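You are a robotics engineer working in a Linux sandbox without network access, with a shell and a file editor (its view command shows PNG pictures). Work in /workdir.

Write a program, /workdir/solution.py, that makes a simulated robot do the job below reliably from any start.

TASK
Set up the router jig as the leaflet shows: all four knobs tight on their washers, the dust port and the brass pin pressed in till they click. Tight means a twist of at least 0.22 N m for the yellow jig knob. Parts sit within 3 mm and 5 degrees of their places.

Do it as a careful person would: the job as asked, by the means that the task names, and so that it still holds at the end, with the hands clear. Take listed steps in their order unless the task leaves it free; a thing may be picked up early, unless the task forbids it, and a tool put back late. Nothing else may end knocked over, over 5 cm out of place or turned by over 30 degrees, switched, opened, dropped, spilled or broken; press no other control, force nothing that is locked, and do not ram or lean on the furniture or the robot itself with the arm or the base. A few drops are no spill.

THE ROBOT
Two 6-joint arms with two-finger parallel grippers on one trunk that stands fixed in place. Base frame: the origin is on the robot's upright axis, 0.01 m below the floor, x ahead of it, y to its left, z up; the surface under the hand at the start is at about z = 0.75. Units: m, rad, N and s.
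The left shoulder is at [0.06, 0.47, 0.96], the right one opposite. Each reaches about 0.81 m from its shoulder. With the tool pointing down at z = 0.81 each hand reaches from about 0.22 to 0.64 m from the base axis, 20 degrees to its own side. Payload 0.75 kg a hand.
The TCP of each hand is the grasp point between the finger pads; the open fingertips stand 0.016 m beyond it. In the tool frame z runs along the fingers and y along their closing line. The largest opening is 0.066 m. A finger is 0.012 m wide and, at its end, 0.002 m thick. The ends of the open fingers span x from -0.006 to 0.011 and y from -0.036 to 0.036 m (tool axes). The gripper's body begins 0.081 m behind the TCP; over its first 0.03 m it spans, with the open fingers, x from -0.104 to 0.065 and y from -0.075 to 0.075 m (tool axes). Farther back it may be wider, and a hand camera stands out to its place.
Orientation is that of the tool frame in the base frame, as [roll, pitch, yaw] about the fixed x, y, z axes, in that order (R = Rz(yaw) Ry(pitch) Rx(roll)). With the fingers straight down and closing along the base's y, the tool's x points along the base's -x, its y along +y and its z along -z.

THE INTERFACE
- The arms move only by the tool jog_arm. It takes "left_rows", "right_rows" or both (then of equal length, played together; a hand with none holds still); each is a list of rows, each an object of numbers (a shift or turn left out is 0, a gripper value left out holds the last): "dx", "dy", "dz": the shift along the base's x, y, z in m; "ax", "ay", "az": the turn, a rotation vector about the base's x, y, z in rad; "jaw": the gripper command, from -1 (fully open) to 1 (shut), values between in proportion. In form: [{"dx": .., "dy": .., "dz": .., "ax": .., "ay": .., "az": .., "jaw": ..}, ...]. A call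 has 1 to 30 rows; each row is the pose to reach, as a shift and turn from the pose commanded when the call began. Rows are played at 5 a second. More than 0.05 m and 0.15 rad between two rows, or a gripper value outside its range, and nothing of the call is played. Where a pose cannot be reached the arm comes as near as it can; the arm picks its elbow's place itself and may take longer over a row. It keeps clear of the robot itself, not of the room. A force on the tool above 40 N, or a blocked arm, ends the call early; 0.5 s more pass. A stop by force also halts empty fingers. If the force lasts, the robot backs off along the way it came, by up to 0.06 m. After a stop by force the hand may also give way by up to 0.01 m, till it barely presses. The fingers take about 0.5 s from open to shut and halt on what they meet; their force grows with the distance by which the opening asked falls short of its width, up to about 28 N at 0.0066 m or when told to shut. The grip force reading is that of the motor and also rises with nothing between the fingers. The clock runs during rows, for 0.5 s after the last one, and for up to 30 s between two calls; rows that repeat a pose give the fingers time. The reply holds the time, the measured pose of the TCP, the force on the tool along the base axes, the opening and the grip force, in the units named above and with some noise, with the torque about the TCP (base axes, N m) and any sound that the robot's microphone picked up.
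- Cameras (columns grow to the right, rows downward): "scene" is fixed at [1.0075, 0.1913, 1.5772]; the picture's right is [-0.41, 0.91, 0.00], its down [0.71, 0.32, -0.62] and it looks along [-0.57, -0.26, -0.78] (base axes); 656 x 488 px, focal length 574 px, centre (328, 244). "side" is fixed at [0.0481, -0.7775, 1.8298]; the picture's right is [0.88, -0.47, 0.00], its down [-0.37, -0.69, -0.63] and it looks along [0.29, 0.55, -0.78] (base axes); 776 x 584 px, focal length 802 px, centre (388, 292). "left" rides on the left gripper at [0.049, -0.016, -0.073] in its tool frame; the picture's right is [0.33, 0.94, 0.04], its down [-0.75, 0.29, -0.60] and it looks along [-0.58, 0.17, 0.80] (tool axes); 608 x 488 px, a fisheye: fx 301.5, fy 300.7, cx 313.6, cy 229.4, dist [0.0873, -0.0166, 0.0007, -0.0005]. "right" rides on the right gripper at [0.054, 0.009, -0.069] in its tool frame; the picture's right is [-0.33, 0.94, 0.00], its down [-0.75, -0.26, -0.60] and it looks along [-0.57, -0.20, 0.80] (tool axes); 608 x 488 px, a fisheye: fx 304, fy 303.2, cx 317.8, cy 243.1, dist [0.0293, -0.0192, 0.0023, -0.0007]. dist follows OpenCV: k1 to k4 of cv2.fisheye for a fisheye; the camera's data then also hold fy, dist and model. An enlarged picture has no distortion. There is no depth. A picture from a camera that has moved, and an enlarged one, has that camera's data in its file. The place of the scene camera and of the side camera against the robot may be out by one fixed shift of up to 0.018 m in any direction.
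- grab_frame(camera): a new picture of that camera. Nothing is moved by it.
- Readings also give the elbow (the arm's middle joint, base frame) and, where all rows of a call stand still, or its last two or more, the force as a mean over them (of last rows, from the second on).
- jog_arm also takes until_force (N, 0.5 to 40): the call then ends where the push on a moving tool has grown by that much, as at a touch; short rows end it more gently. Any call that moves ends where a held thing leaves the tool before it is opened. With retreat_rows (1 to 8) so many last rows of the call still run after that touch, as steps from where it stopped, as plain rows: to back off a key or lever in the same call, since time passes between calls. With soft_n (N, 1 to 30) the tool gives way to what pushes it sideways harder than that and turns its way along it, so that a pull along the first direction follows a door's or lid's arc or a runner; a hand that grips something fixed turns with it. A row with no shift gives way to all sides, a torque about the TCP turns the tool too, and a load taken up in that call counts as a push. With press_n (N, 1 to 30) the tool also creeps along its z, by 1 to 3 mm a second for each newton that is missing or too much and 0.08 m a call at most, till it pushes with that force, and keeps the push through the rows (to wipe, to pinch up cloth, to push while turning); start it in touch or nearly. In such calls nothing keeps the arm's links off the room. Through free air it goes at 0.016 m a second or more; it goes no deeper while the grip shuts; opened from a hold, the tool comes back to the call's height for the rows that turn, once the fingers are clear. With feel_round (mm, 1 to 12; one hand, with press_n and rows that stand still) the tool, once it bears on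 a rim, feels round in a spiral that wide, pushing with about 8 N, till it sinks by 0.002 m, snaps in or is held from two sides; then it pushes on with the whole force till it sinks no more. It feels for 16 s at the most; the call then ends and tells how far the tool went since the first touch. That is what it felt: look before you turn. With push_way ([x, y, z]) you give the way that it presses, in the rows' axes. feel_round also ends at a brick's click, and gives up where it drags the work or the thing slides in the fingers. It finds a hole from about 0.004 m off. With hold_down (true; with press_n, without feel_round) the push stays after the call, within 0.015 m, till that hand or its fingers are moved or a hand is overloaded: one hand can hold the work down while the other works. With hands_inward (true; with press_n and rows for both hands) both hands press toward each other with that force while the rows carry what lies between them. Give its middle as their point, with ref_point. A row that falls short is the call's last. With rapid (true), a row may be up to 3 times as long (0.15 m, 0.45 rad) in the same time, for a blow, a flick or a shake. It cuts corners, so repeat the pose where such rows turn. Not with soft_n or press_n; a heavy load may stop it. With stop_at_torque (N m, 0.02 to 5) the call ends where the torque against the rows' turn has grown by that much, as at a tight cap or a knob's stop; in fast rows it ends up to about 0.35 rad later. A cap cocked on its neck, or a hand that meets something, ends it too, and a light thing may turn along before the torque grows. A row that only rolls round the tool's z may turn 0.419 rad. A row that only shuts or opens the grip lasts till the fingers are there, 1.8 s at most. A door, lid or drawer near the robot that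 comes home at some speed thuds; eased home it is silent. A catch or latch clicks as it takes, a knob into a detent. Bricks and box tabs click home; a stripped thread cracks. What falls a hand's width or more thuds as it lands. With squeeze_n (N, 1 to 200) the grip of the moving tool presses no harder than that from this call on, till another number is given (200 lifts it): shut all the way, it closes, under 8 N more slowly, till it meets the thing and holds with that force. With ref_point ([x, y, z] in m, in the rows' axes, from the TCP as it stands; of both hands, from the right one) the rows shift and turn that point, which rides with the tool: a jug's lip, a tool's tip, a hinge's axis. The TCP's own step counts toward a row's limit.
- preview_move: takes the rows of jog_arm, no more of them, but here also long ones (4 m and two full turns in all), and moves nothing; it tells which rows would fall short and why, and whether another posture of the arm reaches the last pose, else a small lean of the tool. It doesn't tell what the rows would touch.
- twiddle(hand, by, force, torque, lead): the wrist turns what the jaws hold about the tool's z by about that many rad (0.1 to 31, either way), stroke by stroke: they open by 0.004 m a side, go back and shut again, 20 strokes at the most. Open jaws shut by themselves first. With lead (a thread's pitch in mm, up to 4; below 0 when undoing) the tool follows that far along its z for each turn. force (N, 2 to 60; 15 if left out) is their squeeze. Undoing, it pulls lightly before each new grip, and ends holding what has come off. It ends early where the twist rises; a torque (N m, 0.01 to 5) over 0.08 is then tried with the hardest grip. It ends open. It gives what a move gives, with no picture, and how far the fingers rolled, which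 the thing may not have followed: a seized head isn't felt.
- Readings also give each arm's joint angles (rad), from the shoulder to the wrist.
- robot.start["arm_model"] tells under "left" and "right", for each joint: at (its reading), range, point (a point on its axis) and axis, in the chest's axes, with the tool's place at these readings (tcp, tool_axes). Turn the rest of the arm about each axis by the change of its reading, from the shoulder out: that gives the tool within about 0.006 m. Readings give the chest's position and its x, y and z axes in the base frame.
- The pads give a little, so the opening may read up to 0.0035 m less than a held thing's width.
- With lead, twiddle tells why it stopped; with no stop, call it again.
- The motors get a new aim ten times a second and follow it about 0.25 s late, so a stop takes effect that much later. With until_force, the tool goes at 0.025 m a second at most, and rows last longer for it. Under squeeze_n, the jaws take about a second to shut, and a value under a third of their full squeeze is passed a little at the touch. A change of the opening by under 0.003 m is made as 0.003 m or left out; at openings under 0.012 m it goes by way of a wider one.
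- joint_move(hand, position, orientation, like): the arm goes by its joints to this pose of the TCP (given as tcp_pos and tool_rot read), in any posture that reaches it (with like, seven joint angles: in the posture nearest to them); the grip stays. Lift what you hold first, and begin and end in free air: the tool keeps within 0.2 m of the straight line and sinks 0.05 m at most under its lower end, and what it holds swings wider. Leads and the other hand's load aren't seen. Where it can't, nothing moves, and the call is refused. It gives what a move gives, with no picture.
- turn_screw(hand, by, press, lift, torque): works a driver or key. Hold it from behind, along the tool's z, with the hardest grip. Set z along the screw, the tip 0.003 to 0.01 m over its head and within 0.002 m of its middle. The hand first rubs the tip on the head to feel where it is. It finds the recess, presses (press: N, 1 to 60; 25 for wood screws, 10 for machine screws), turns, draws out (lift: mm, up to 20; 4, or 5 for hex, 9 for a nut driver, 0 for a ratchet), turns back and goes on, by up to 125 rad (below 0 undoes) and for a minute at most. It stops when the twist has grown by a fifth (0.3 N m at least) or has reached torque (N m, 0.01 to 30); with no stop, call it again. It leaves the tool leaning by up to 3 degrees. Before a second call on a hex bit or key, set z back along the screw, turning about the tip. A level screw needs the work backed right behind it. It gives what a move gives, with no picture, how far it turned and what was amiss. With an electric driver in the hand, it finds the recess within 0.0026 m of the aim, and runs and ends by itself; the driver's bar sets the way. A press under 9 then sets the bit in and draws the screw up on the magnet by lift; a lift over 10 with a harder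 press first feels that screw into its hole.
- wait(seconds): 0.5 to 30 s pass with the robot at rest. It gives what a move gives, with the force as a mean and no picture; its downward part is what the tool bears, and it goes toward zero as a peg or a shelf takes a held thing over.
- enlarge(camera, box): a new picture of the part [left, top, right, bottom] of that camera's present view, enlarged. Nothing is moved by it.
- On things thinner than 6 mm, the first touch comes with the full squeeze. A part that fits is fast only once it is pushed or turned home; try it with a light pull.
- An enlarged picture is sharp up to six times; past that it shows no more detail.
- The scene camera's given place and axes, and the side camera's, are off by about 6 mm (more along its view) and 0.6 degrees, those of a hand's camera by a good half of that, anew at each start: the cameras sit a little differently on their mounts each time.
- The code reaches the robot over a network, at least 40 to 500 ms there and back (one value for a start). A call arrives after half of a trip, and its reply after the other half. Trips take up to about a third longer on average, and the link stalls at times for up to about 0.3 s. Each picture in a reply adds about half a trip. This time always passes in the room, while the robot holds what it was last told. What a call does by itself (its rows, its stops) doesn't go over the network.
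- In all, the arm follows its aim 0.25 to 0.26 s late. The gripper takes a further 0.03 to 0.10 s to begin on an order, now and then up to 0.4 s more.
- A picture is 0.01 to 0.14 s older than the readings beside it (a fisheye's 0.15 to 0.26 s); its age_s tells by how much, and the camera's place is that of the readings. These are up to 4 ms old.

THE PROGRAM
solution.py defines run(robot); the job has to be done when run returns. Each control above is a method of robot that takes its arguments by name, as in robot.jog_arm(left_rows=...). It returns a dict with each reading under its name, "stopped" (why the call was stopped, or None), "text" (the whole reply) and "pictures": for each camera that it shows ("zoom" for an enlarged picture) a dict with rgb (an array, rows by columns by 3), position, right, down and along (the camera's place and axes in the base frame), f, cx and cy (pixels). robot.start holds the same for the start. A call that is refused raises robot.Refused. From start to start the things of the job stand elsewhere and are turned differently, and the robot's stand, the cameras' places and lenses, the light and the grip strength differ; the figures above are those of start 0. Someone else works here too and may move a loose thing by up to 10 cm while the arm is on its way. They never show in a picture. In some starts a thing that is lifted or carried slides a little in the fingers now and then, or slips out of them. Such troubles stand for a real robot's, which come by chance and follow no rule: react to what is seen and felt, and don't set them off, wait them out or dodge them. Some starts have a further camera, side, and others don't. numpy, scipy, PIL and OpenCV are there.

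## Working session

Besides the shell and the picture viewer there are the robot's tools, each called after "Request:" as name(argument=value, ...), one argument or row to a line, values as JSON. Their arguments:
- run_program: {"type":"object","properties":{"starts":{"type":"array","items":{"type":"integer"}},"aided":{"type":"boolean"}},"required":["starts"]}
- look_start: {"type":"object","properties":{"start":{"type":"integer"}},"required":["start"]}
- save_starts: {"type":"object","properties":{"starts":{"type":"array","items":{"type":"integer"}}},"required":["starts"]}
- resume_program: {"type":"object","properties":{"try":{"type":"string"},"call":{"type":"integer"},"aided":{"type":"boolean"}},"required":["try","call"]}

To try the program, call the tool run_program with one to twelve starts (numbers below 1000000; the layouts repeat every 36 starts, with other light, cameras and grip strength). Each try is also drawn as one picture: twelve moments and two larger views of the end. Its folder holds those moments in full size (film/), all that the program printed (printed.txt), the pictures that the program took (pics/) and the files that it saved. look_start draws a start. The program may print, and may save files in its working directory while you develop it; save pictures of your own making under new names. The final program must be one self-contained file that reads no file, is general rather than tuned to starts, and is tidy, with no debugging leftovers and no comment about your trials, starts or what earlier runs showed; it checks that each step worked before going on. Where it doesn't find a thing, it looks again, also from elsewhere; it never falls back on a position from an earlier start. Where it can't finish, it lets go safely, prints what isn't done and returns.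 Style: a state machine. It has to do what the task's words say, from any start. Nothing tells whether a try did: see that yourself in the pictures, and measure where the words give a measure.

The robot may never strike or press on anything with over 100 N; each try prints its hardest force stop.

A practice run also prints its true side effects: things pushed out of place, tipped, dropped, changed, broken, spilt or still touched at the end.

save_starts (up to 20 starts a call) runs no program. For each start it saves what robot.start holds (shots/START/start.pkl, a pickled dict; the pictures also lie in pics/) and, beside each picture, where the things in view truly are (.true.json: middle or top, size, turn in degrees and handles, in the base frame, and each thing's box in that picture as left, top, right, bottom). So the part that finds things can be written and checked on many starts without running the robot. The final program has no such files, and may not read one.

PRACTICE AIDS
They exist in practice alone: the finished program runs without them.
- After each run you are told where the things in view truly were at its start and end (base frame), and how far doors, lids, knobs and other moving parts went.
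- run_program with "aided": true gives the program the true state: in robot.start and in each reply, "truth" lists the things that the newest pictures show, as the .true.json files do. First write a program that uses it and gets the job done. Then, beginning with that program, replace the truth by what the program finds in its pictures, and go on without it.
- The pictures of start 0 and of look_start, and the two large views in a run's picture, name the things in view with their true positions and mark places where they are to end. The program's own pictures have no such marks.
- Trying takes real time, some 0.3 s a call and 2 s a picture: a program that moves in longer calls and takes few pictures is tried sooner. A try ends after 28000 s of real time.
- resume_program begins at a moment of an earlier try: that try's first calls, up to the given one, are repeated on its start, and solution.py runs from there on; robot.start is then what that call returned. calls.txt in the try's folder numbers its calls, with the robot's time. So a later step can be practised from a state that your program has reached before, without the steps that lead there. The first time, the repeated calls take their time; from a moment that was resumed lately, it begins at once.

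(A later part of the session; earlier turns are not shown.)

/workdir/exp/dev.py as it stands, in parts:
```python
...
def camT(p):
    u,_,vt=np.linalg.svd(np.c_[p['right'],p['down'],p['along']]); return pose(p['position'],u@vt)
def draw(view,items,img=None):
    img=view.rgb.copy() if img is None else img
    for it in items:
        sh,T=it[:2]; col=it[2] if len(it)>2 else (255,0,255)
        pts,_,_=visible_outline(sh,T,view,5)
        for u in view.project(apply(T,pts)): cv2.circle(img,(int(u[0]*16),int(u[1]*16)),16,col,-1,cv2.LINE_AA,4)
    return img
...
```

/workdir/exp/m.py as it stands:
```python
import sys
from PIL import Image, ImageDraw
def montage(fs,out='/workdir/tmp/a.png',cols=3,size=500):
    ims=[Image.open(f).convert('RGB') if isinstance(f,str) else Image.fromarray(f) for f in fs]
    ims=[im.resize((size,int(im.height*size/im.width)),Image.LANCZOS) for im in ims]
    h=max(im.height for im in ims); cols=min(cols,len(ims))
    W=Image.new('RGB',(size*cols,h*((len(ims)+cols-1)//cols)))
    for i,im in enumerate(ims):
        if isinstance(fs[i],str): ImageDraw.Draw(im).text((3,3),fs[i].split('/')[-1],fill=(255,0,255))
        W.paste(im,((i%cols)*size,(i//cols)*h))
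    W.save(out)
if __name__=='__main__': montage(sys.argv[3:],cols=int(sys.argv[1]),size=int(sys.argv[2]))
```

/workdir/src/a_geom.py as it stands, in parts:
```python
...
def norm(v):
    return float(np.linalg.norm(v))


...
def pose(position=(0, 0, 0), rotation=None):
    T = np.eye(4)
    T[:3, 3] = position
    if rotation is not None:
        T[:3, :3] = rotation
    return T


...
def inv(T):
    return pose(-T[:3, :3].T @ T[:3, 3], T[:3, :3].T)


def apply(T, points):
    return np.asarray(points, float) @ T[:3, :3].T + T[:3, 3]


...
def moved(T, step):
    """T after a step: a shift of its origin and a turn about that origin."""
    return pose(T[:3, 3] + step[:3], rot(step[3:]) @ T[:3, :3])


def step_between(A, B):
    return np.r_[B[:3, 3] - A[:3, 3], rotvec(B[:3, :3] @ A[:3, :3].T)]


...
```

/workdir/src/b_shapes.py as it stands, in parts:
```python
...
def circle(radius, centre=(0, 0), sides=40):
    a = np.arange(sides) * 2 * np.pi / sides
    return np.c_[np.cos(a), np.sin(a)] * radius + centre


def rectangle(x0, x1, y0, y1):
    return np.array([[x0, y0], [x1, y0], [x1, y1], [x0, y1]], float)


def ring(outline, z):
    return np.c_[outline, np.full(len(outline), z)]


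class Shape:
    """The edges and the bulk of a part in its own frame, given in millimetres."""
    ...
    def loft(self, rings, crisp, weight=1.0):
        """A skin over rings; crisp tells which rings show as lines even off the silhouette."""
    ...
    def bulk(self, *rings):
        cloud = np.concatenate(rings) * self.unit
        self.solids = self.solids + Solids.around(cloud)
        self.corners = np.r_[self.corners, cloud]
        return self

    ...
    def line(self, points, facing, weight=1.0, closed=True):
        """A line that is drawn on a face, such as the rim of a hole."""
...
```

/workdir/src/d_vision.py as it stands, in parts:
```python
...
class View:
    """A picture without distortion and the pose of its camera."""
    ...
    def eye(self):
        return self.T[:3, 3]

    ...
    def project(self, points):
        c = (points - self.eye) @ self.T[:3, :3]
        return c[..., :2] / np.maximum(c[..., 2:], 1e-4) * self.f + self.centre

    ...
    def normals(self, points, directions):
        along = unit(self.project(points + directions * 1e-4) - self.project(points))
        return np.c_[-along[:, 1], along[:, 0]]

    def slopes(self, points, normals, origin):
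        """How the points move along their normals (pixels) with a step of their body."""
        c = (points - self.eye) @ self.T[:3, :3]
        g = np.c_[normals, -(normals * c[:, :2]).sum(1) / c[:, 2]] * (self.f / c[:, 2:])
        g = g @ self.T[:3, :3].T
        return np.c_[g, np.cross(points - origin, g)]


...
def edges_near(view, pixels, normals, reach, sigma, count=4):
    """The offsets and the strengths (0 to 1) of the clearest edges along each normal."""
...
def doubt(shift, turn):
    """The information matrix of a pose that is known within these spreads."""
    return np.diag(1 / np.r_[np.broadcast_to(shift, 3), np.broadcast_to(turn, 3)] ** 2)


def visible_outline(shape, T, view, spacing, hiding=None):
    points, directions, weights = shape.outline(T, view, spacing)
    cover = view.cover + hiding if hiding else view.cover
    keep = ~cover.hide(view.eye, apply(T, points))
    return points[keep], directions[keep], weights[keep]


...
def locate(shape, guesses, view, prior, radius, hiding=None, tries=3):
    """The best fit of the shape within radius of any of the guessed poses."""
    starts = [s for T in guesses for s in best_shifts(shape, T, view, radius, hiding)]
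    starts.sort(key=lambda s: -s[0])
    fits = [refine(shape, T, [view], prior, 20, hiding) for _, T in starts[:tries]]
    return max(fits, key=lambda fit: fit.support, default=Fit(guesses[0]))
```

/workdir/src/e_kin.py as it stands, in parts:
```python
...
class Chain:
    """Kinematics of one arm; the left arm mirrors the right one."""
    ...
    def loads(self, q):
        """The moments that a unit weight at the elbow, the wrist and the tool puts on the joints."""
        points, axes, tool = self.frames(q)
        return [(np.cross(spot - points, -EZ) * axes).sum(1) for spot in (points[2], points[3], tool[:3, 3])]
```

Request:
run_program(
  starts=[0,11,20,9],
)

```text
start 0: the program ran to its end; ended at 143 s after 161 calls; force stops 0; side effects: none; picture: runs/006_start0/film.png
truly, at the start (base frame, m): router jig base middle [0.492, -0.027, 0.799], turned -95.0 degrees; beech jig fence middle [0.345, 0.025, 0.778], turned -88.0 degrees; red feather comb middle [0.602, 0.259, 0.767], turned -141.0 degrees; red feather comb middle [0.409, 0.227, 0.767], turned 50.0 degrees; thick nylon washer middle [0.568, -0.207, 0.763], turned -71.0 degrees; thick nylon washer middle [0.255, -0.225, 0.754], turned -123.0 degrees; thick nylon washer middle [0.634, -0.077, 0.754], turned 143.0 degrees; thick nylon washer middle [0.322, -0.361, 0.763], turned 116.0 degrees; yellow jig knob middle [0.514, -0.353, 0.77], turned -177.0 degrees; yellow jig knob middle [0.597, -0.388, 0.76], turned 30.0 degrees; yellow jig knob middle [0.384, -0.254, 0.77], turned -170.0 degrees; yellow jig knob middle [0.461, -0.231, 0.77], turned 97.0 degrees; dust port middle [0.493, 0.358, 0.772], turned 10.0 degrees; brass starting pin middle [0.313, 0.233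, 0.765], turned 108.0 degrees; router jig parts board middle [0.441, -0.023, 0.76], turned -95.0 degrees
truly, at the end (base frame, m): router jig base middle [0.492, -0.027, 0.799], turned -95.0 degrees; beech jig fence middle [0.345, 0.025, 0.778], turned -88.0 degrees; red feather comb middle [0.602, 0.259, 0.767], turned -141.0 degrees; red feather comb middle [0.409, 0.227, 0.767], turned 50.0 degrees; thick nylon washer middle [0.568, -0.207, 0.763], turned -71.0 degrees; thick nylon washer middle [0.255, -0.225, 0.754], turned -123.0 degrees; thick nylon washer middle [0.634, -0.077, 0.754], turned 143.0 degrees; thick nylon washer middle [0.322, -0.361, 0.763], turned 116.0 degrees; yellow jig knob middle [0.514, -0.353, 0.77], turned -177.0 degrees; yellow jig knob middle [0.597, -0.388, 0.76], turned 30.0 degrees; yellow jig knob middle [0.384, -0.254, 0.77], turned -170.0 degrees; yellow jig knob middle [0.461, -0.231, 0.77], turned 97.0 degrees; dust port middle [0.493, 0.358, 0.772], turned 10.0 degrees; brass starting pin middle [0.313, 0.233, 0.765], turned 108.0 degrees; router jig leaflet middle [0.777, -0.225, 0.884], turned -100.0 degrees; router jig parts board middle [0.441, -0.023, 0.76], turned -95.0 degrees
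right hand would fall short: row 2 (row 2: the arm is stretched; short by 0.428 m and 0.0 rad; no clear posture reaches the last pose from here)
 1.4 (array([-2.2, -0.6, -0.5]), array([0.37, 0.45, 0.11]))
 3.1 (array([-0.7,  0.8, -0.6]), array([ 0.04,  0.35, -0.12]))
 39.4 (array([-1.5, -1. , -8.1]), array([0.32, 1.54, 0.12]))
 41.0 (array([-1.8, -3.4, -7. ]), array([-0.74,  0.63,  0.12]))
 77.1 (array([-2.7,  3.3, -7.9]), array([0.52, 1.09, 0.  ]))
 79.0 (array([ -2.4,  -0.9, -10.3]), array([-0.91,  1.99, -0.  ]))
-1 0.066 0.0 116.7
-0.5 0.05 0.1 118.0
0 0.033 0.1 119.2
0.5 0.017 0.0 120.5
1 0.0 22.1 121.9
-1 0.066 0.0 129.2
-0.5 0.05 0.0 130.5
0 0.033 0.0 132.1
0.5 0.017 0.0 133.4
1 0.0 22.1 134.4
right hand out of reach, approached as far as the arm can: row 10 (row 10: the arm is stretched; short by 0.007 m and 0.0 rad) | right joints allow a turn about the tool's z of: [2.793, -3.142]
(array([-176.1,   -1.9,   -3.6]), array([-0.03,  0.  , -0.09]))
right joints allow a turn about the tool's z of: [2.793, -3.142]
(array([-177.5,   -2.5,  -26.7]), array([-0.72,  2.98,  0.11]))

start 11: the program ran to its end; ended at 150 s after 161 calls; force stops 0; side effects: none; picture: runs/006_start11/film.png
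truly, at the start (base frame, m): router jig base middle [0.499, -0.01, 0.795], turned -86.0 degrees; beech jig fence middle [0.351, 0.0, 0.774], turned 96.0 degrees; red feather comb middle [0.419, 0.371, 0.763], turned -157.0 degrees; red feather comb middle [0.378, 0.266, 0.763], turned -99.0 degrees; thick nylon washer middle [0.582, -0.303, 0.759], turned 125.0 degrees; thick nylon washer middle [0.29, -0.299, 0.759], turned 94.0 degrees; thick nylon washer middle [0.511, -0.364, 0.759], turned 111.0 degrees; thick nylon washer middle [0.27, 0.102, 0.749], turned 139.0 degrees; yellow jig knob middle [0.548, -0.206, 0.766], turned 135.0 degrees; yellow jig knob middle [0.29, -0.376, 0.766], turned -81.0 degrees; yellow jig knob middle [0.462, -0.238, 0.766], turned -9.0 degrees; yellow jig knob middle [0.29, -0.053, 0.766], turned -6.0 degrees; dust port middle [0.319, 0.318, 0.769], turned 39.0 degrees; brass starting pin middle [0.309, 0.208, 0.761], turned -44.0 degrees; router jig parts board middle [0.44, -0.002, 0.756], turned -91.0 degrees
truly, at the end (base frame, m): router jig base middle [0.499, -0.01, 0.795], turned -86.0 degrees; beech jig fence middle [0.351, 0.0, 0.774], turned 96.0 degrees; red feather comb middle [0.419, 0.371, 0.763], turned -157.0 degrees; red feather comb middle [0.378, 0.266, 0.763], turned -99.0 degrees; thick nylon washer middle [0.582, -0.303, 0.759], turned 125.0 degrees; thick nylon washer middle [0.29, -0.299, 0.759], turned 94.0 degrees; thick nylon washer middle [0.511, -0.364, 0.759], turned 111.0 degrees; thick nylon washer middle [0.27, 0.102, 0.749], turned 139.0 degrees; yellow jig knob middle [0.548, -0.206, 0.766], turned 135.0 degrees; yellow jig knob middle [0.29, -0.376, 0.766], turned -81.0 degrees; yellow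 jig knob middle [0.462, -0.238, 0.766], turned -9.0 degrees; yellow jig knob middle [0.29, -0.053, 0.766], turned -6.0 degrees; dust port middle [0.319, 0.318, 0.769], turned 39.0 degrees; brass starting pin middle [0.309, 0.208, 0.761], turned -44.0 degrees; router jig leaflet middle [0.744, -0.133, 0.869], turned -84.0 degrees; router jig parts board middle [0.44, -0.002, 0.756], turned -91.0 degrees
right hand would fall short: row 2 (row 2: the arm is stretched; short by 0.459 m and 0.0 rad; no clear posture reaches the last pose from here)
 1.4 (array([-1. , -0.6, -0.3]), array([0.34, 0.4 , 0.23]))
 3.2 (array([-0.8,  1.8, -1.2]), array([-0.06,  0.29, -0.29]))
 41.0 (array([-2.2, -1.1, -8.4]), array([0.22, 2.06, 0.01]))
 42.7 (array([-1.9, -4. , -7.1]), array([-0.73,  0.5 ,  0.29]))
 81.2 (array([-3.2,  2.8, -6.3]), array([0.28, 0.9 , 0.12]))
 83.1 (array([ -2.4,   0.5, -10.8]), array([-1.03,  1.85, -0.17]))
-1 0.066 0.0 122.7
-0.5 0.05 0.0 124.1
0 0.033 0.1 125.4
0.5 0.017 0.2 126.8
1 0.0 25.3 128.1
-1 0.066 0.0 135.6
-0.5 0.05 0.1 137.2
0 0.033 0.0 138.7
0.5 0.017 0.1 140.1
1 0.0 25.8 141.3
right hand out of reach, approached as far as the arm can: row 10 (row 10: the arm is stretched; short by 0.009 m and 0.0 rad) | right joints allow a turn about the tool's z of: [2.793, -3.142]
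(array([-180.3,    0.2,  -10.2]), array([-0.21,  1.32,  0.21]))
right joints allow a turn about the tool's z of: [2.793, -3.142]
(array([-177.2,   -1.5,  -24.3]), array([-0.5 ,  2.63,  0.27]))

start 20: the program ran to its end; ended at 136 s after 161 calls; force stops 0; side effects: none; picture: runs/006_start20/film.png
truly, at the start (base frame, m): router jig base middle [0.548, -0.033, 0.798], turned -92.0 degrees; beech jig fence middle [0.385, -0.029, 0.775], turned 92.0 degrees; red feather comb middle [0.533, 0.234, 0.764], turned -97.0 degrees; red feather comb middle [0.348, 0.221, 0.764], turned -64.0 degrees; thick nylon washer middle [0.321, -0.273, 0.75], turned 61.0 degrees; thick nylon washer middle [0.333, -0.025, 0.76], turned 43.0 degrees; thick nylon washer middle [0.449, -0.399, 0.76], turned 135.0 degrees; thick nylon washer middle [0.643, -0.22, 0.76], turned 87.0 degrees; yellow jig knob middle [0.58, -0.381, 0.767], turned 159.0 degrees; yellow jig knob middle [0.551, -0.312, 0.767], turned 83.0 degrees; yellow jig knob middle [0.36, -0.223, 0.767], turned 100.0 degrees; yellow jig knob middle [0.383, -0.357, 0.767], turned 61.0 degrees; dust port middle [0.326, 0.145, 0.77], turned 52.0 degrees; brass starting pin middle [0.419, 0.12, 0.762], turned -52.0 degrees; router jig parts board middle [0.489, -0.025, 0.756], turned -88.0 degrees
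truly, at the end (base frame, m): router jig base middle [0.548, -0.033, 0.798], turned -92.0 degrees; beech jig fence middle [0.385, -0.029, 0.775], turned 92.0 degrees; red feather comb middle [0.533, 0.234, 0.764], turned -97.0 degrees; red feather comb middle [0.348, 0.221, 0.764], turned -64.0 degrees; thick nylon washer middle [0.321, -0.273, 0.75], turned 61.0 degrees; thick nylon washer middle [0.333, -0.025, 0.76], turned 43.0 degrees; thick nylon washer middle [0.449, -0.399, 0.76], turned 135.0 degrees; thick nylon washer middle [0.643, -0.22, 0.76], turned 87.0 degrees; yellow jig knob middle [0.58, -0.381, 0.767], turned 159.0 degrees; yellow jig knob middle [0.551, -0.312, 0.767], turned 83.0 degrees; yellow jig knob middle [0.36, -0.223, 0.767], turned 100.0 degrees; yellow jig knob middle [0.383, -0.357, 0.767], turned 61.0 degrees; dust port middle [0.326, 0.145, 0.77], turned 52.0 degrees; brass starting pin middle [0.419, 0.12, 0.762], turned -52.0 degrees; router jig leaflet middle [0.813, -0.153, 0.872], turned -98.0 degrees; router jig parts board middle [0.489, -0.025, 0.756], turned -88.0 degrees
right hand would fall short: row 2 (row 2: the arm is stretched; short by 0.423 m and 0.0 rad; no clear posture reaches the last pose from here)
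 1.4 (array([-1.4, -0.9, -1.1]), array([0.36, 0.45, 0.17]))
 3.0 (array([-0.6,  1.8, -0.2]), array([ 0.06,  0.3 , -0.  ]))
 37.3 (array([-2.4, -1.1, -7.7]), array([0.43, 1.73, 0.01]))
 38.9 (array([-1.7, -4.8, -7.4]), array([-0.87,  0.75,  0.12]))
 73.7 (array([-2.9,  3.2, -7.4]), array([0.22, 0.8 , 0.  ]))
 75.5 (array([-2.4, -0.1, -9.8]), array([-0.95,  1.83, -0.17]))
-1 0.066 0.1 111.2
-0.5 0.0499 0.1 112.5
0 0.033 0.0 113.6
0.5 0.0169 0.1 114.9
1 0.0 18.9 116.0
-1 0.066 0.0 123.2
-0.5 0.0499 0.0 124.4
0 0.033 0.0 125.5
0.5 0.0169 0.0 126.8
1 0.0 19.2 127.9
right hand out of reach, approached as far as the arm can: row 10 (row 10: the arm is stretched; short by 0.008 m and 0.0 rad) | right joints allow a turn about the tool's z of: [2.793, -3.142]
(array([-179.2,    0.4,   -4.9]), array([-0.09,  0.8 , -0.02]))
right joints allow a turn about the tool's z of: [2.793, -3.142]
(array([-178.8,   -0.8,  -24.8]), array([-0.72,  3.09,  0.05]))

start 9: the program ran to its end; ended at 156 s after 161 calls; force stops 0; side effects: none; picture: runs/006_start9/film.png
truly, at the start (base frame, m): router jig base middle [0.47, 0.045, 0.789], turned -102.0 degrees; beech jig fence middle [0.286, -0.087, 0.766], turned 90.0 degrees; red feather comb middle [0.538, 0.417, 0.755], turned 122.0 degrees; red feather comb middle [0.553, 0.309, 0.755], turned -123.0 degrees; thick nylon washer middle [0.491, -0.359, 0.751], turned 130.0 degrees; thick nylon washer middle [0.307, -0.374, 0.751], turned -39.0 degrees; thick nylon washer middle [0.578, -0.055, 0.751], turned -124.0 degrees; thick nylon washer middle [0.331, -0.108, 0.751], turned -10.0 degrees; yellow jig knob middle [0.55, -0.334, 0.758], turned 131.0 degrees; yellow jig knob middle [0.607, -0.159,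 0.748], turned -50.0 degrees; yellow jig knob middle [0.299, -0.279, 0.758], turned 76.0 degrees; yellow jig knob middle [0.578, -0.276, 0.758], turned -174.0 degrees; dust port middle [0.312, 0.213, 0.761], turned 177.0 degrees; brass starting pin middle [0.36, 0.253, 0.753], turned 10.0 degrees; router jig parts board middle [0.428, 0.024, 0.747], turned -90.0 degrees
truly, at the end (base frame, m): router jig base middle [0.47, 0.045, 0.789], turned -102.0 degrees; beech jig fence middle [0.286, -0.087, 0.766], turned 90.0 degrees; red feather comb middle [0.538, 0.417, 0.755], turned 122.0 degrees; red feather comb middle [0.553, 0.309, 0.755], turned -123.0 degrees; thick nylon washer middle [0.491, -0.359, 0.751], turned 130.0 degrees; thick nylon washer middle [0.307, -0.374, 0.751], turned -39.0 degrees; thick nylon washer middle [0.578, -0.055, 0.751], turned -124.0 degrees; thick nylon washer middle [0.331, -0.108, 0.751], turned -10.0 degrees; yellow jig knob middle [0.55, -0.334, 0.758], turned 131.0 degrees; yellow jig knob middle [0.607, -0.159, 0.748], turned -50.0 degrees; yellow jig knob middle [0.299, -0.279, 0.758], turned 76.0 degrees; yellow jig knob middle [0.578, -0.276, 0.758], turned -174.0 degrees; dust port middle [0.312, 0.213, 0.761], turned 177.0 degrees; brass starting pin middle [0.36, 0.253, 0.753], turned 10.0 degrees; router jig leaflet middle [0.778, -0.164, 0.872], turned -95.0 degrees; router jig parts board middle [0.428, 0.024, 0.747], turned -90.0 degrees
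right hand would fall short: row 2 (row 2: the arm is stretched; short by 0.453 m and 0.0 rad; no clear posture reaches the last pose from here)
 1.6 (array([-1.7, -1. , -1. ]), array([0.46, 0.39, 0.23]))
 3.3 (array([-1.1,  1.2, -3.1]), array([-0.28,  0.9 , -0.  ]))
 43.3 (array([-1.9, -0.8, -7.8]), array([ 0.43,  1.73, -0.11]))
 45.0 (array([-2. , -3.7, -7.3]), array([-0.72,  0.84, -0.11]))
 84.8 (array([-3.5,  2.5, -8. ]), array([ 0.37,  1.05, -0.17]))
 86.8 (array([ -1.9,   0. , -10.6]), array([-0.86,  1.68, -0.17]))
-1 0.066 0.0 127.8
-0.5 0.05 0.0 129.3
0 0.033 0.0 130.6
0.5 0.017 0.0 131.9
1 0.0 26.5 133.2
-1 0.066 0.1 141.0
-0.5 0.05 0.1 142.4
0 0.033 0.0 143.7
0.5 0.017 0.1 145.2
1 0.0 25.1 146.3
right hand out of reach, approached as far as the arm can: row 10 (row 10: the arm is stretched; short by 0.009 m and 0.0 rad) | right joints allow a turn about the tool's z of: [2.793, -3.142]
(array([-179.3,    1.3,   -7.4]), array([-0.38,  0.92,  0.04]))
right joints allow a turn about the tool's z of: [2.793, -3.142]
(array([-177.2,   -1.3,  -22.2]), array([-0.78,  2.69,  0.11]))
```

```bash
cd /workdir; cat > exp/fr.py <<'E'
exec(open('/workdir/exp/dev.py').read())
img=np.full((900,1500,3),255,np.uint8)
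for si,s in enumerate((0,11,20,9)):
    D=pickle.load(open(f'runs/006_start{s}/fric.pkl','rb'))
    for hi,h in enumerate(('left','right')):
        d=[x for x in D if x[0]==h]; n=len(d)//3
        for p in range(3):
            e=d[p*n:(p+1)*n]; qc=np.array([x[2] for x in e]); q=np.array([x[3] for x in e]); q0=qc[-1]
            lag=(qc-q)*1e3; sg=np.array([.5,-1,1,1,1,1])
            up=np.r_[lag[5:8],lag[32:35]].mean(0); dn=lag[16:24].mean(0)
            hi_=np.where(sg>0,up,dn); lo=np.where(sg>0,dn,up)
            ch=Chain([.06,.47 if h=='left' else -.47,.96]); ld=ch.loads(q0)
            if s in(0,20): print(s,h[0],'+',hi_.round(1),'-',lo.round(1),'sd',lag[16:24].std(0).round(1),'lev',np.array([ld[0][1],ld[1][1],ld[2][1],ld[2][2],ld[2][4]]).round(2), 'big',(lag[35]).round(),(lag[38]).round())
            if p==0 and si<2:
              for j in range(6):
                o=np.array([125+250*j,110+220*(si*2+hi)])
                pts=(o+np.c_[qc[:35,j]-q0[j],-(q[:35,j]-q0[j])]*2400).astype(np.int32)
                cv2.line(img,tuple(o+[-100,100]),tuple(o+[100,-100]),(200,200,200)); cv2.polylines(img,[pts],False,(255,0,0))
                for u in pts: cv2.circle(img,tuple(u),2,(0,0,0),-1)
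cv2.imwrite('tmp/a.png',img)
E
python3 exp/fr.py
```

```text
0 l + [ 2.5 -5.7  6.1  3.7 -0.1  4.3] - [ -2.9 -42.3 -13.6  -3.4  -4.4  -2.5] sd [1.3 1.8 1.8 2.8 2.6 3. ] lev [ 0.19  0.47  0.47  0.27 -0.  ] big [  2.  -4. -14.  -5.  -8.   4.] [  4. -47.  12.   3.  -3.   5.]
0 l + [ 1.8 -3.9  2.8  4.   6.9  4.1] - [ -2.4 -29.4 -10.2  -1.1  -8.   -2.8] sd [1.6 2.1 1.9 2.2 2.5 2.3] lev [ 0.07  0.3   0.3   0.23 -0.  ] big [ -1.   1. -13.  -7.  -8.  -2.] [  2. -23.   2.   5.   2.   3.]
0 l + [ 3.4 -6.7  3.3  1.   2.   5.2] - [ -2.7 -46.8 -13.3  -1.6  -5.   -2.7] sd [1.  1.8 2.4 1.4 2.4 2.9] lev [ 0.24  0.54  0.54  0.29 -0.  ] big [ -3.  -7. -14.  -2.  -9.  -8.] [  2. -45.  -1.   2.   5.   6.]
0 r + [ 1.7 -4.  -1.8  5.2  8.3  0.7] - [ -1.9 -35.6 -11.5  -4.5  -4.4  -0.4] sd [1.6 1.8 2.3 2.1 3.6 3. ] lev [0.14 0.4  0.4  0.25 0.  ] big [ -1.  -2. -13.  -2.  -7.  -4.] [  4. -34.  -1.   7.   7.   8.]
0 r + [ 2.  -8.5 -0.8  2.8  2.6  4.4] - [ -1.5 -43.7  -9.2  -3.   -6.8  -2.3] sd [1.1 1.6 2.5 2.2 3.2 2.4] lev [0.24 0.53 0.53 0.29 0.  ] big [ -1.  -9.  -6.  -7. -12.   2.] [  0. -52.   2.   5.   6.   5.]
0 r + [ 0.5 -3.6  0.8  3.3  2.9  2.1] - [ -1.  -28.4  -8.9  -2.3  -4.8   0.2] sd [1.3 2.2 2.2 2.3 2.2 3.4] lev [ 0.09  0.34  0.34  0.25 -0.  ] big [ -5.  -0. -15.  -2.  -4.  -5.] [  2. -29.  -1.   5.   8.   9.]
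20 l + [ 3.9 -5.3  2.5  1.7  3.1  5.3] - [ -3.9 -41.6 -11.4  -2.8  -5.2  -2.2] sd [1.1 1.5 2.4 2.6 3.  2.6] lev [ 0.19  0.47  0.47  0.27 -0.  ] big [ -5.  -7.  -9.  -2. -13.  -7.] [  5. -49.  12.   3.   2.  12.]
20 l + [ 5.6 -2.4  2.9  1.7  2.9 10.1] - [ -1.3 -27.4 -10.3  -1.4  -6.1  -0.6] sd [1.5 1.9 2.7 3.1 2.3 3. ] lev [ 0.07  0.3   0.3   0.23 -0.  ] big [ -3.  -1. -11.   0.  -6.  -4.] [  2. -32.   8.   5.   4.   1.]
20 l + [ 2.9 -9.7  0.2  1.3  1.2  5.2] - [ -2.1 -43.8  -4.6  -2.6  -9.2  -2.3] sd [0.9 3.3 4.4 1.6 3.3 3.2] lev [ 0.24  0.54  0.54  0.29 -0.  ] big [  1. -12.  -6.  -5. -12.  -2.] [  2. -64.  22.   7.  -2.   1.]
20 r + [ 2.3 -3.   3.4  2.5  1.5  2.5] - [ -3.9 -35.3 -13.2  -0.4  -5.2  -2.1] sd [1.3 1.9 2.  1.7 1.4 3.1] lev [0.14 0.4  0.4  0.25 0.  ] big [ -3.  -5. -13.  -5.  -7.  -0.] [  4. -40.  12.   5.  -4.   6.]
20 r + [ 3.  -7.3 -0.3  0.3  5.2  3.3] - [ -1.6 -43.9 -13.4  -3.3  -2.5  -0.3] sd [0.5 1.  0.8 1.9 1.9 2.1] lev [0.24 0.53 0.53 0.29 0.  ] big [ -3.   2. -27.  -5.  -1.  -2.] [  4. -47.   6.   0.   2.   5.]
20 r + [ 2.3 -0.1  0.1  2.   5.1  4.8] - [ -2.8 -28.1 -13.6  -2.9  -6.4  -2.3] sd [1.5 1.3 1.9 2.  2.3 2.3] lev [ 0.09  0.34  0.34  0.25 -0.  ] big [ -7.   5. -18.  -3. -11.  -3.] [  9. -31.   6.   3.   2.   7.]
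```

View /workdir/tmp/a.png

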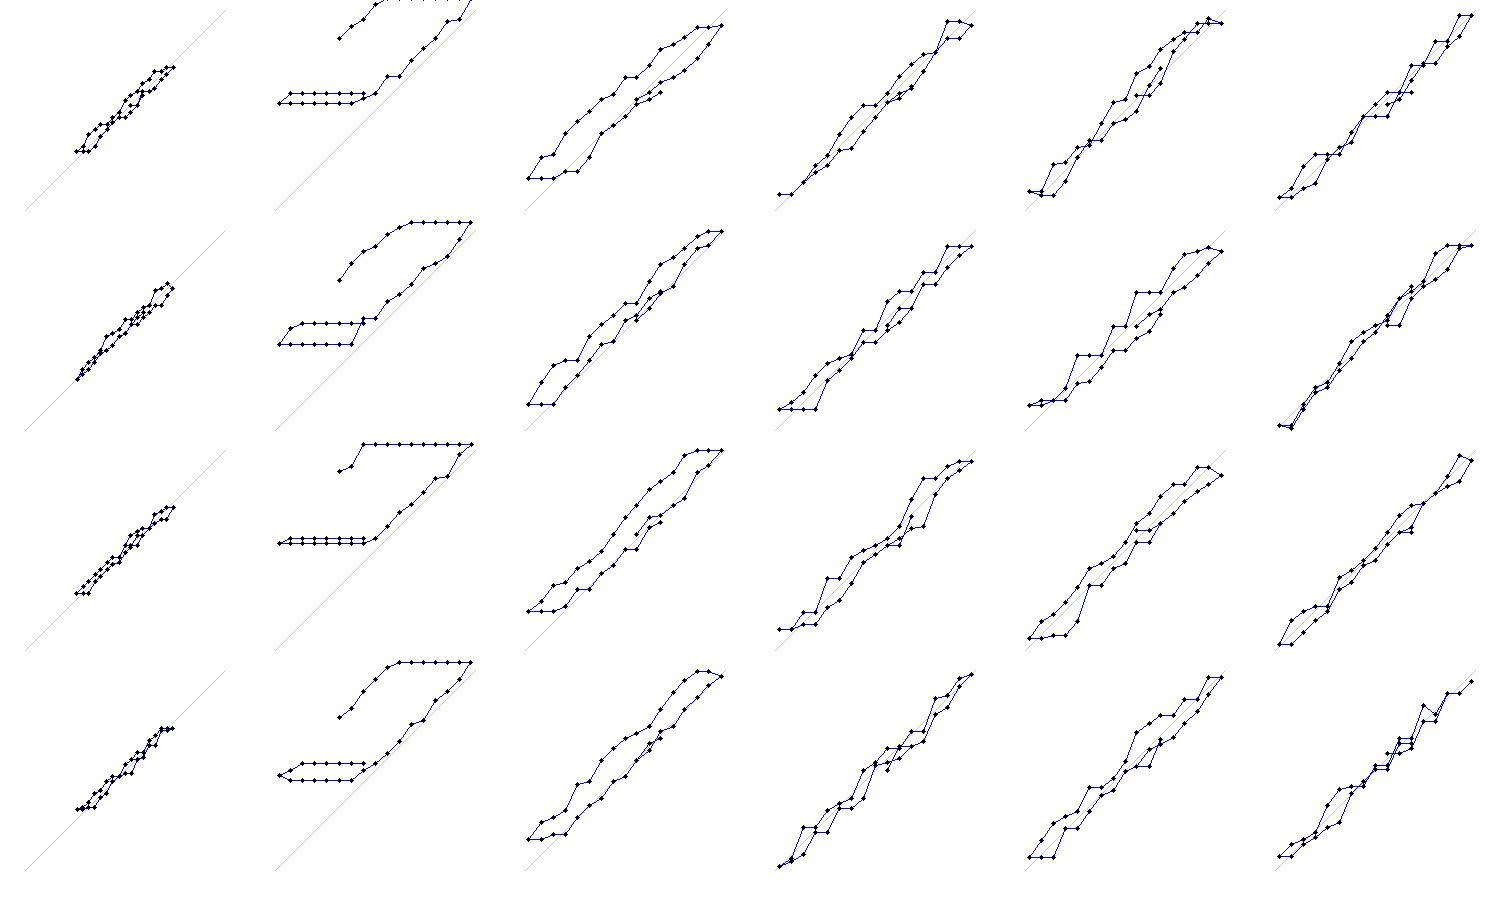

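```bash
cd /workdir
python3 - <<'E'
exec(open('/workdir/exp/dev.py').read())
ims=[]
for s in (0,20):
    L=pickle.load(open(f'runs/006_start{s}/log.pkl','rb'))
    for i in ((0,2,4) if s==0 else (5,7,9)):
        l=L[i];h=l['hand'];Tr=pose(l['read'][h+'_tcp_pos'],Rotation.from_euler('xyz',l['read'][h+'_tool_rot']).as_matrix())
        v=View(l['pic'],inv(Tr)@camT(l['pic'])); im=(255*(v.rgb/255.)**.55).astype(np.uint8); w=l['read'][h+'_grip_width']/2
        for sg in(-1,1):
            for P in ([0,sg*w,0],[0,sg*w,.016],[.006,sg*w,.016],[-.006,sg*w,.016],[0,sg*w,-.03],[0,sg*w,-.06]):
                cv2.circle(im,tuple(v.project(np.array(P)).astype(int)),3,(255,0,0),-1)
        print(v.T[:3,3]*1e3,v.f); ims.append(im)
montage(ims,cols=3,size=608)
E
```

```text
[ 50.56 -15.32 -72.3 ] 677.4
[ 50.54 -15.04 -72.2 ] 677.4
[ 50.64 -15.38 -72.3 ] 306.6
[ 54.36  17.98 -70.38] 682.8
[ 54.29  17.77 -70.46] 682.8
[ 54.29  17.77 -70.46] 333.8
```

View /workdir/tmp/a.png

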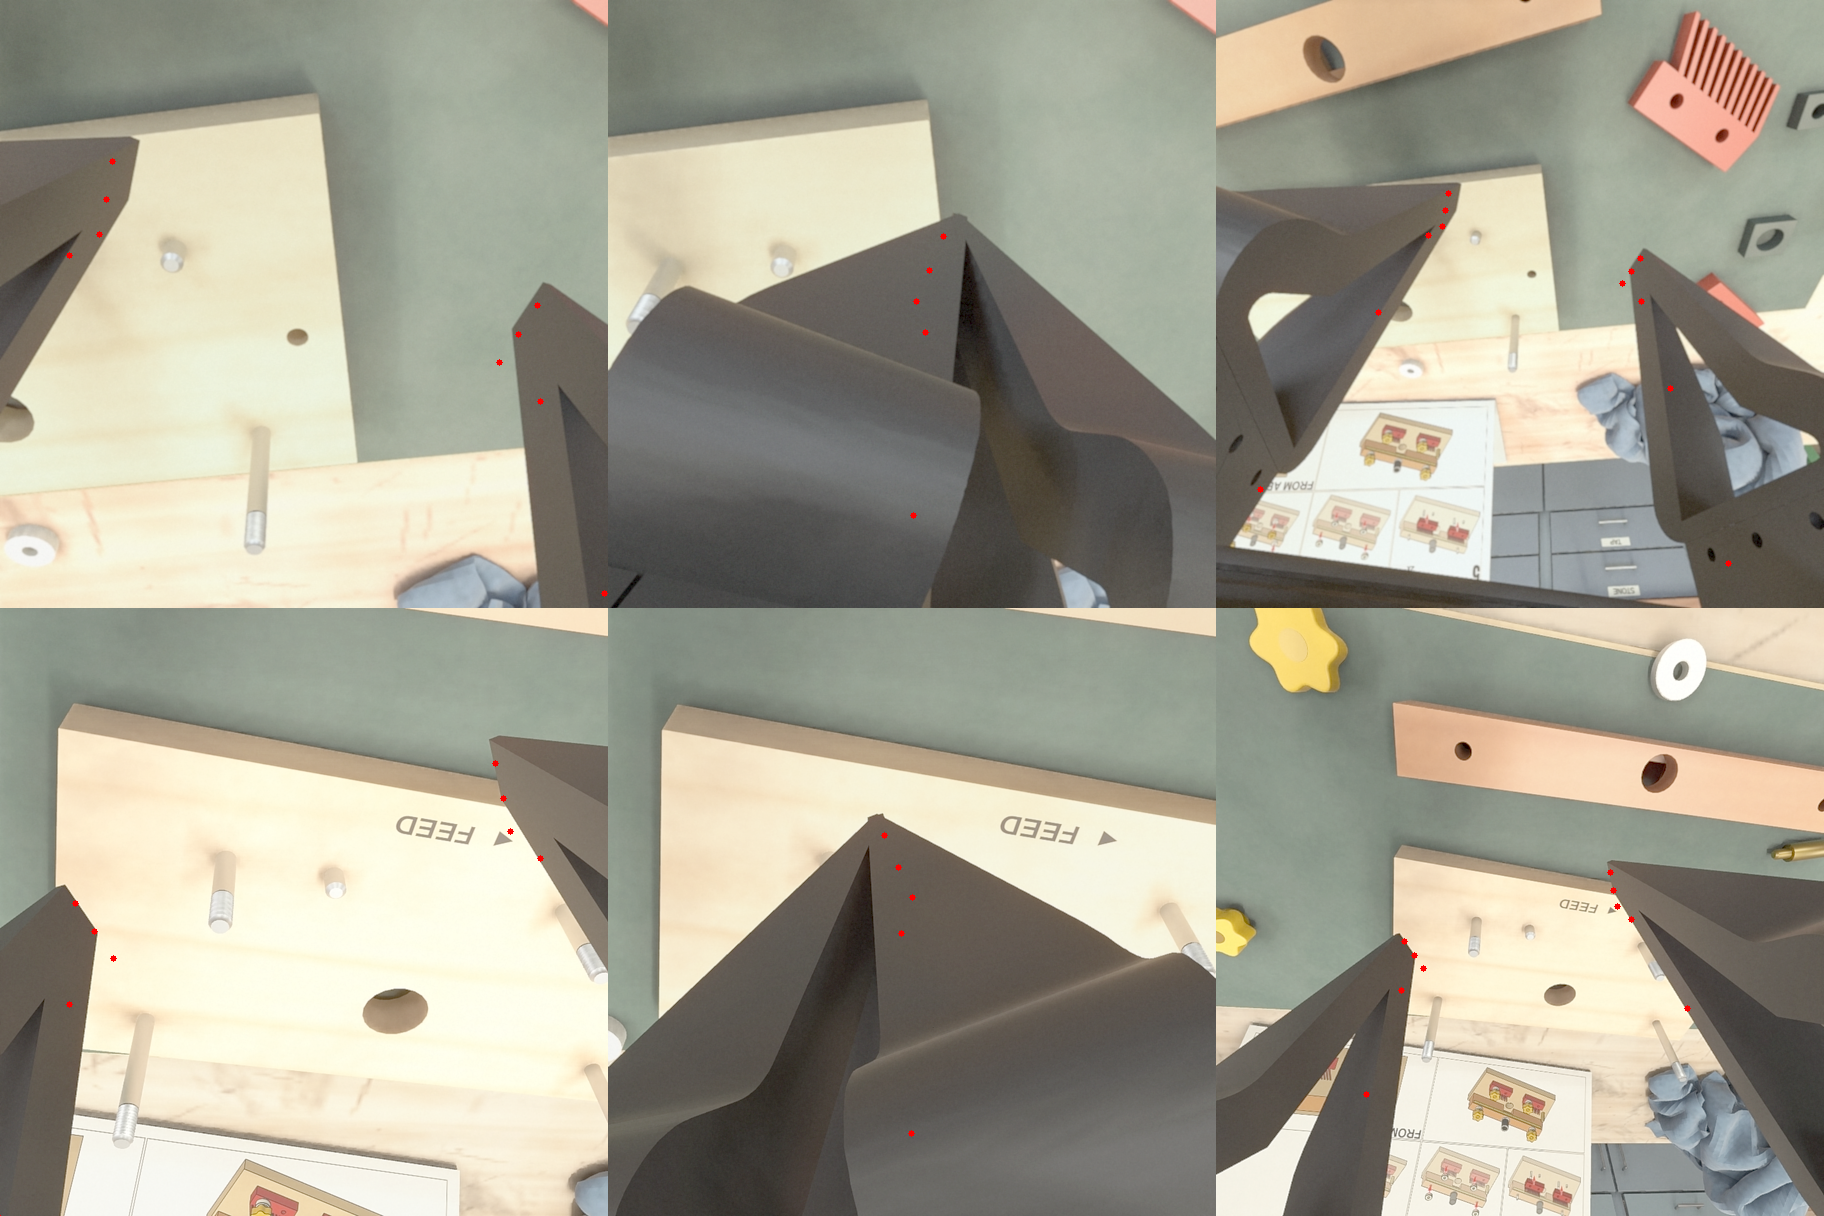

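```bash
cd /workdir; cat > exp/fitfinger.py <<'E'
exec(open('/workdir/exp/dev.py').read())
MOUNT={(0,'right'):[6.7,-1.6,-3,-1.1,2.8,.8],(0,'left'):[1.6,-1.7,-3.8,4,-3.4,0],(11,'right'):[2.3,-5.5,-2.9,.5,-.4,.7],(11,'left'):[.7,-2.2,-3.3,3.4,0,0]}
P=dict(zt=16,xa=-2.5,xb=7.5,t0=2,xa2=-13,xb2=19,t1=16,y0=0,y1=0)
def mk(P,w):
    sh=Shape(1)
    for sg in(1,-1):
        r=[ring(rectangle(P['xa2'],P['xb2'],*sorted([sg*(w/2+P['y1']),sg*(w/2+P['t1'])])),-20),ring(rectangle(P['xa'],P['xb'],*sorted([sg*(w/2+P['y0']),sg*(w/2+P['t0'])])),P['zt'])]
        sh.loft(r,[None,0]).bulk(*r)
    return sh
obs=[]
for s in (0,11,20,9):
    L=pickle.load(open(f'runs/006_start{s}/log.pkl','rb'))
    for h in('left','right'):
        ls=[l for l in L if l['hand']==h]; Ms=[inv(pose(l['read'][h+'_tcp_pos'],Rotation.from_euler('xyz',l['read'][h+'_tool_rot']).as_matrix()))@camT(l['pic']) for l in ls]
        M=moved(Ms[0],np.mean([step_between(Ms[0],m) for m in Ms],0))
        if (s,h) in MOUNT: M=moved(M,np.array(MOUNT[s,h])*1e-3)
        obs.append([(s,h),[(View(l['pic'],M),l['read'][h+'_grip_width']*1e3) for l in (ls[0],ls[1],ls[2])],np.eye(4)])
for o in obs:
    o[2]=locate(mk(P,66),[np.eye(4)],o[1][0][0],doubt(.003,.005),.008).T
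free=list(P)
for it in range(14):
    k=len(free);N=k+6*len(obs);H=np.eye(N)*1e-9;g=np.zeros(N);H[:k,:k]+=np.eye(k)*1;rms=[]
    reach=max(5,30-it*4)
    for i,o in enumerate(obs):
        T=o[2];sl=slice(k+6*i,k+6*i+6); pr=doubt(.0005 if o[0] in MOUNT else .005,.003)*30
        H[sl,sl]+=pr;g[sl]+=pr@step_between(T,np.eye(4))
        for v,w_ in o[1]:
            sh=mk(P,w_);alt=[mk({**P,n:P[n]+.02},w_) for n in free]
            pts,d,w=visible_outline(sh,T,v,3)
            a,bb=sh.edges[:,:3],sh.edges[:,3:6]; ab=bb-a
            t=np.clip(((pts[:,None]-a)*ab).sum(2)/((ab*ab).sum(1)+1e-18),0,1); e=np.linalg.norm(pts[:,None]-a-t[...,None]*ab,axis=2).argmin(1); t=t[np.arange(len(e)),e]
            W=apply(T,pts);px=v.project(W);nn=v.normals(W,d@T[:3,:3].T)
            off,st=edges_near(v,px,nn,reach,1.0); vo=st*np.exp(-.5*(off/reach*2.5)**2); j=vo.argmax(1); r=off[np.arange(len(j)),j]; w=vo.max(1)
            J=np.zeros((len(pts),N));J[:,sl]=v.slopes(W,nn,T[:3,3])
            J[:,:k]=np.array([((v.project(apply(T,s2.edges[e,:3]*(1-t[:,None])+s2.edges[e,3:6]*t[:,None]))-px)*nn).sum(1)/0.02 for s2 in alt]).T
            H+=J.T@(J*w[:,None]);g+=J.T@(w*r);rms.append((np.sqrt((w*r*r).sum()/w.sum()),w.mean()))
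    x=np.linalg.solve(H,g)
    for n,dx in zip(free,x): P[n]+=dx
    for i,o in enumerate(obs): o[2]=moved(o[2],x[k+6*i:k+6*i+6])
print(np.mean(rms,0),{n:round(float(v),2) for n,v in P.items()})
for o in obs: print(o[0],step_between(np.eye(4),o[2])*1e3)
montage([draw(v,[(mk(P,w),o[2])]) for o in obs[:4:3] for v,w in o[1]],cols=3,size=450)
E
python3 exp/fitfinger.py
```

```text
[1.1  0.76] {'zt': 16.88, 'xa': -0.85, 'xb': 9.34, 't0': 0.49, 'xa2': -13.24, 'xb2': 17.19, 't1': 15.99, 'y0': -0.27, 'y1': 3.09}
(0, 'left') [-0.16 -0.36  0.76 -3.28  0.36  3.71]
(0, 'right') [ 0.24 -0.08 -0.74  2.   -1.55  0.08]
(11, 'left') [ 0.05 -0.05  0.22 -4.59  0.13  2.98]
(11, 'right') [-0.17  0.14 -0.22  1.37 -0.22 -0.33]
(20, 'left') [ 5.23 -5.67 -4.39 -6.34  1.67  6.18]
(20, 'right') [ 0.69  0.07 -0.88  4.65 -0.35 -2.57]
(9, 'left') [ 1.81 -1.43 -2.16  1.79  0.35 -1.26]
(9, 'right') [-3.23 -3.34  4.82 -0.74  0.42  1.84]
```

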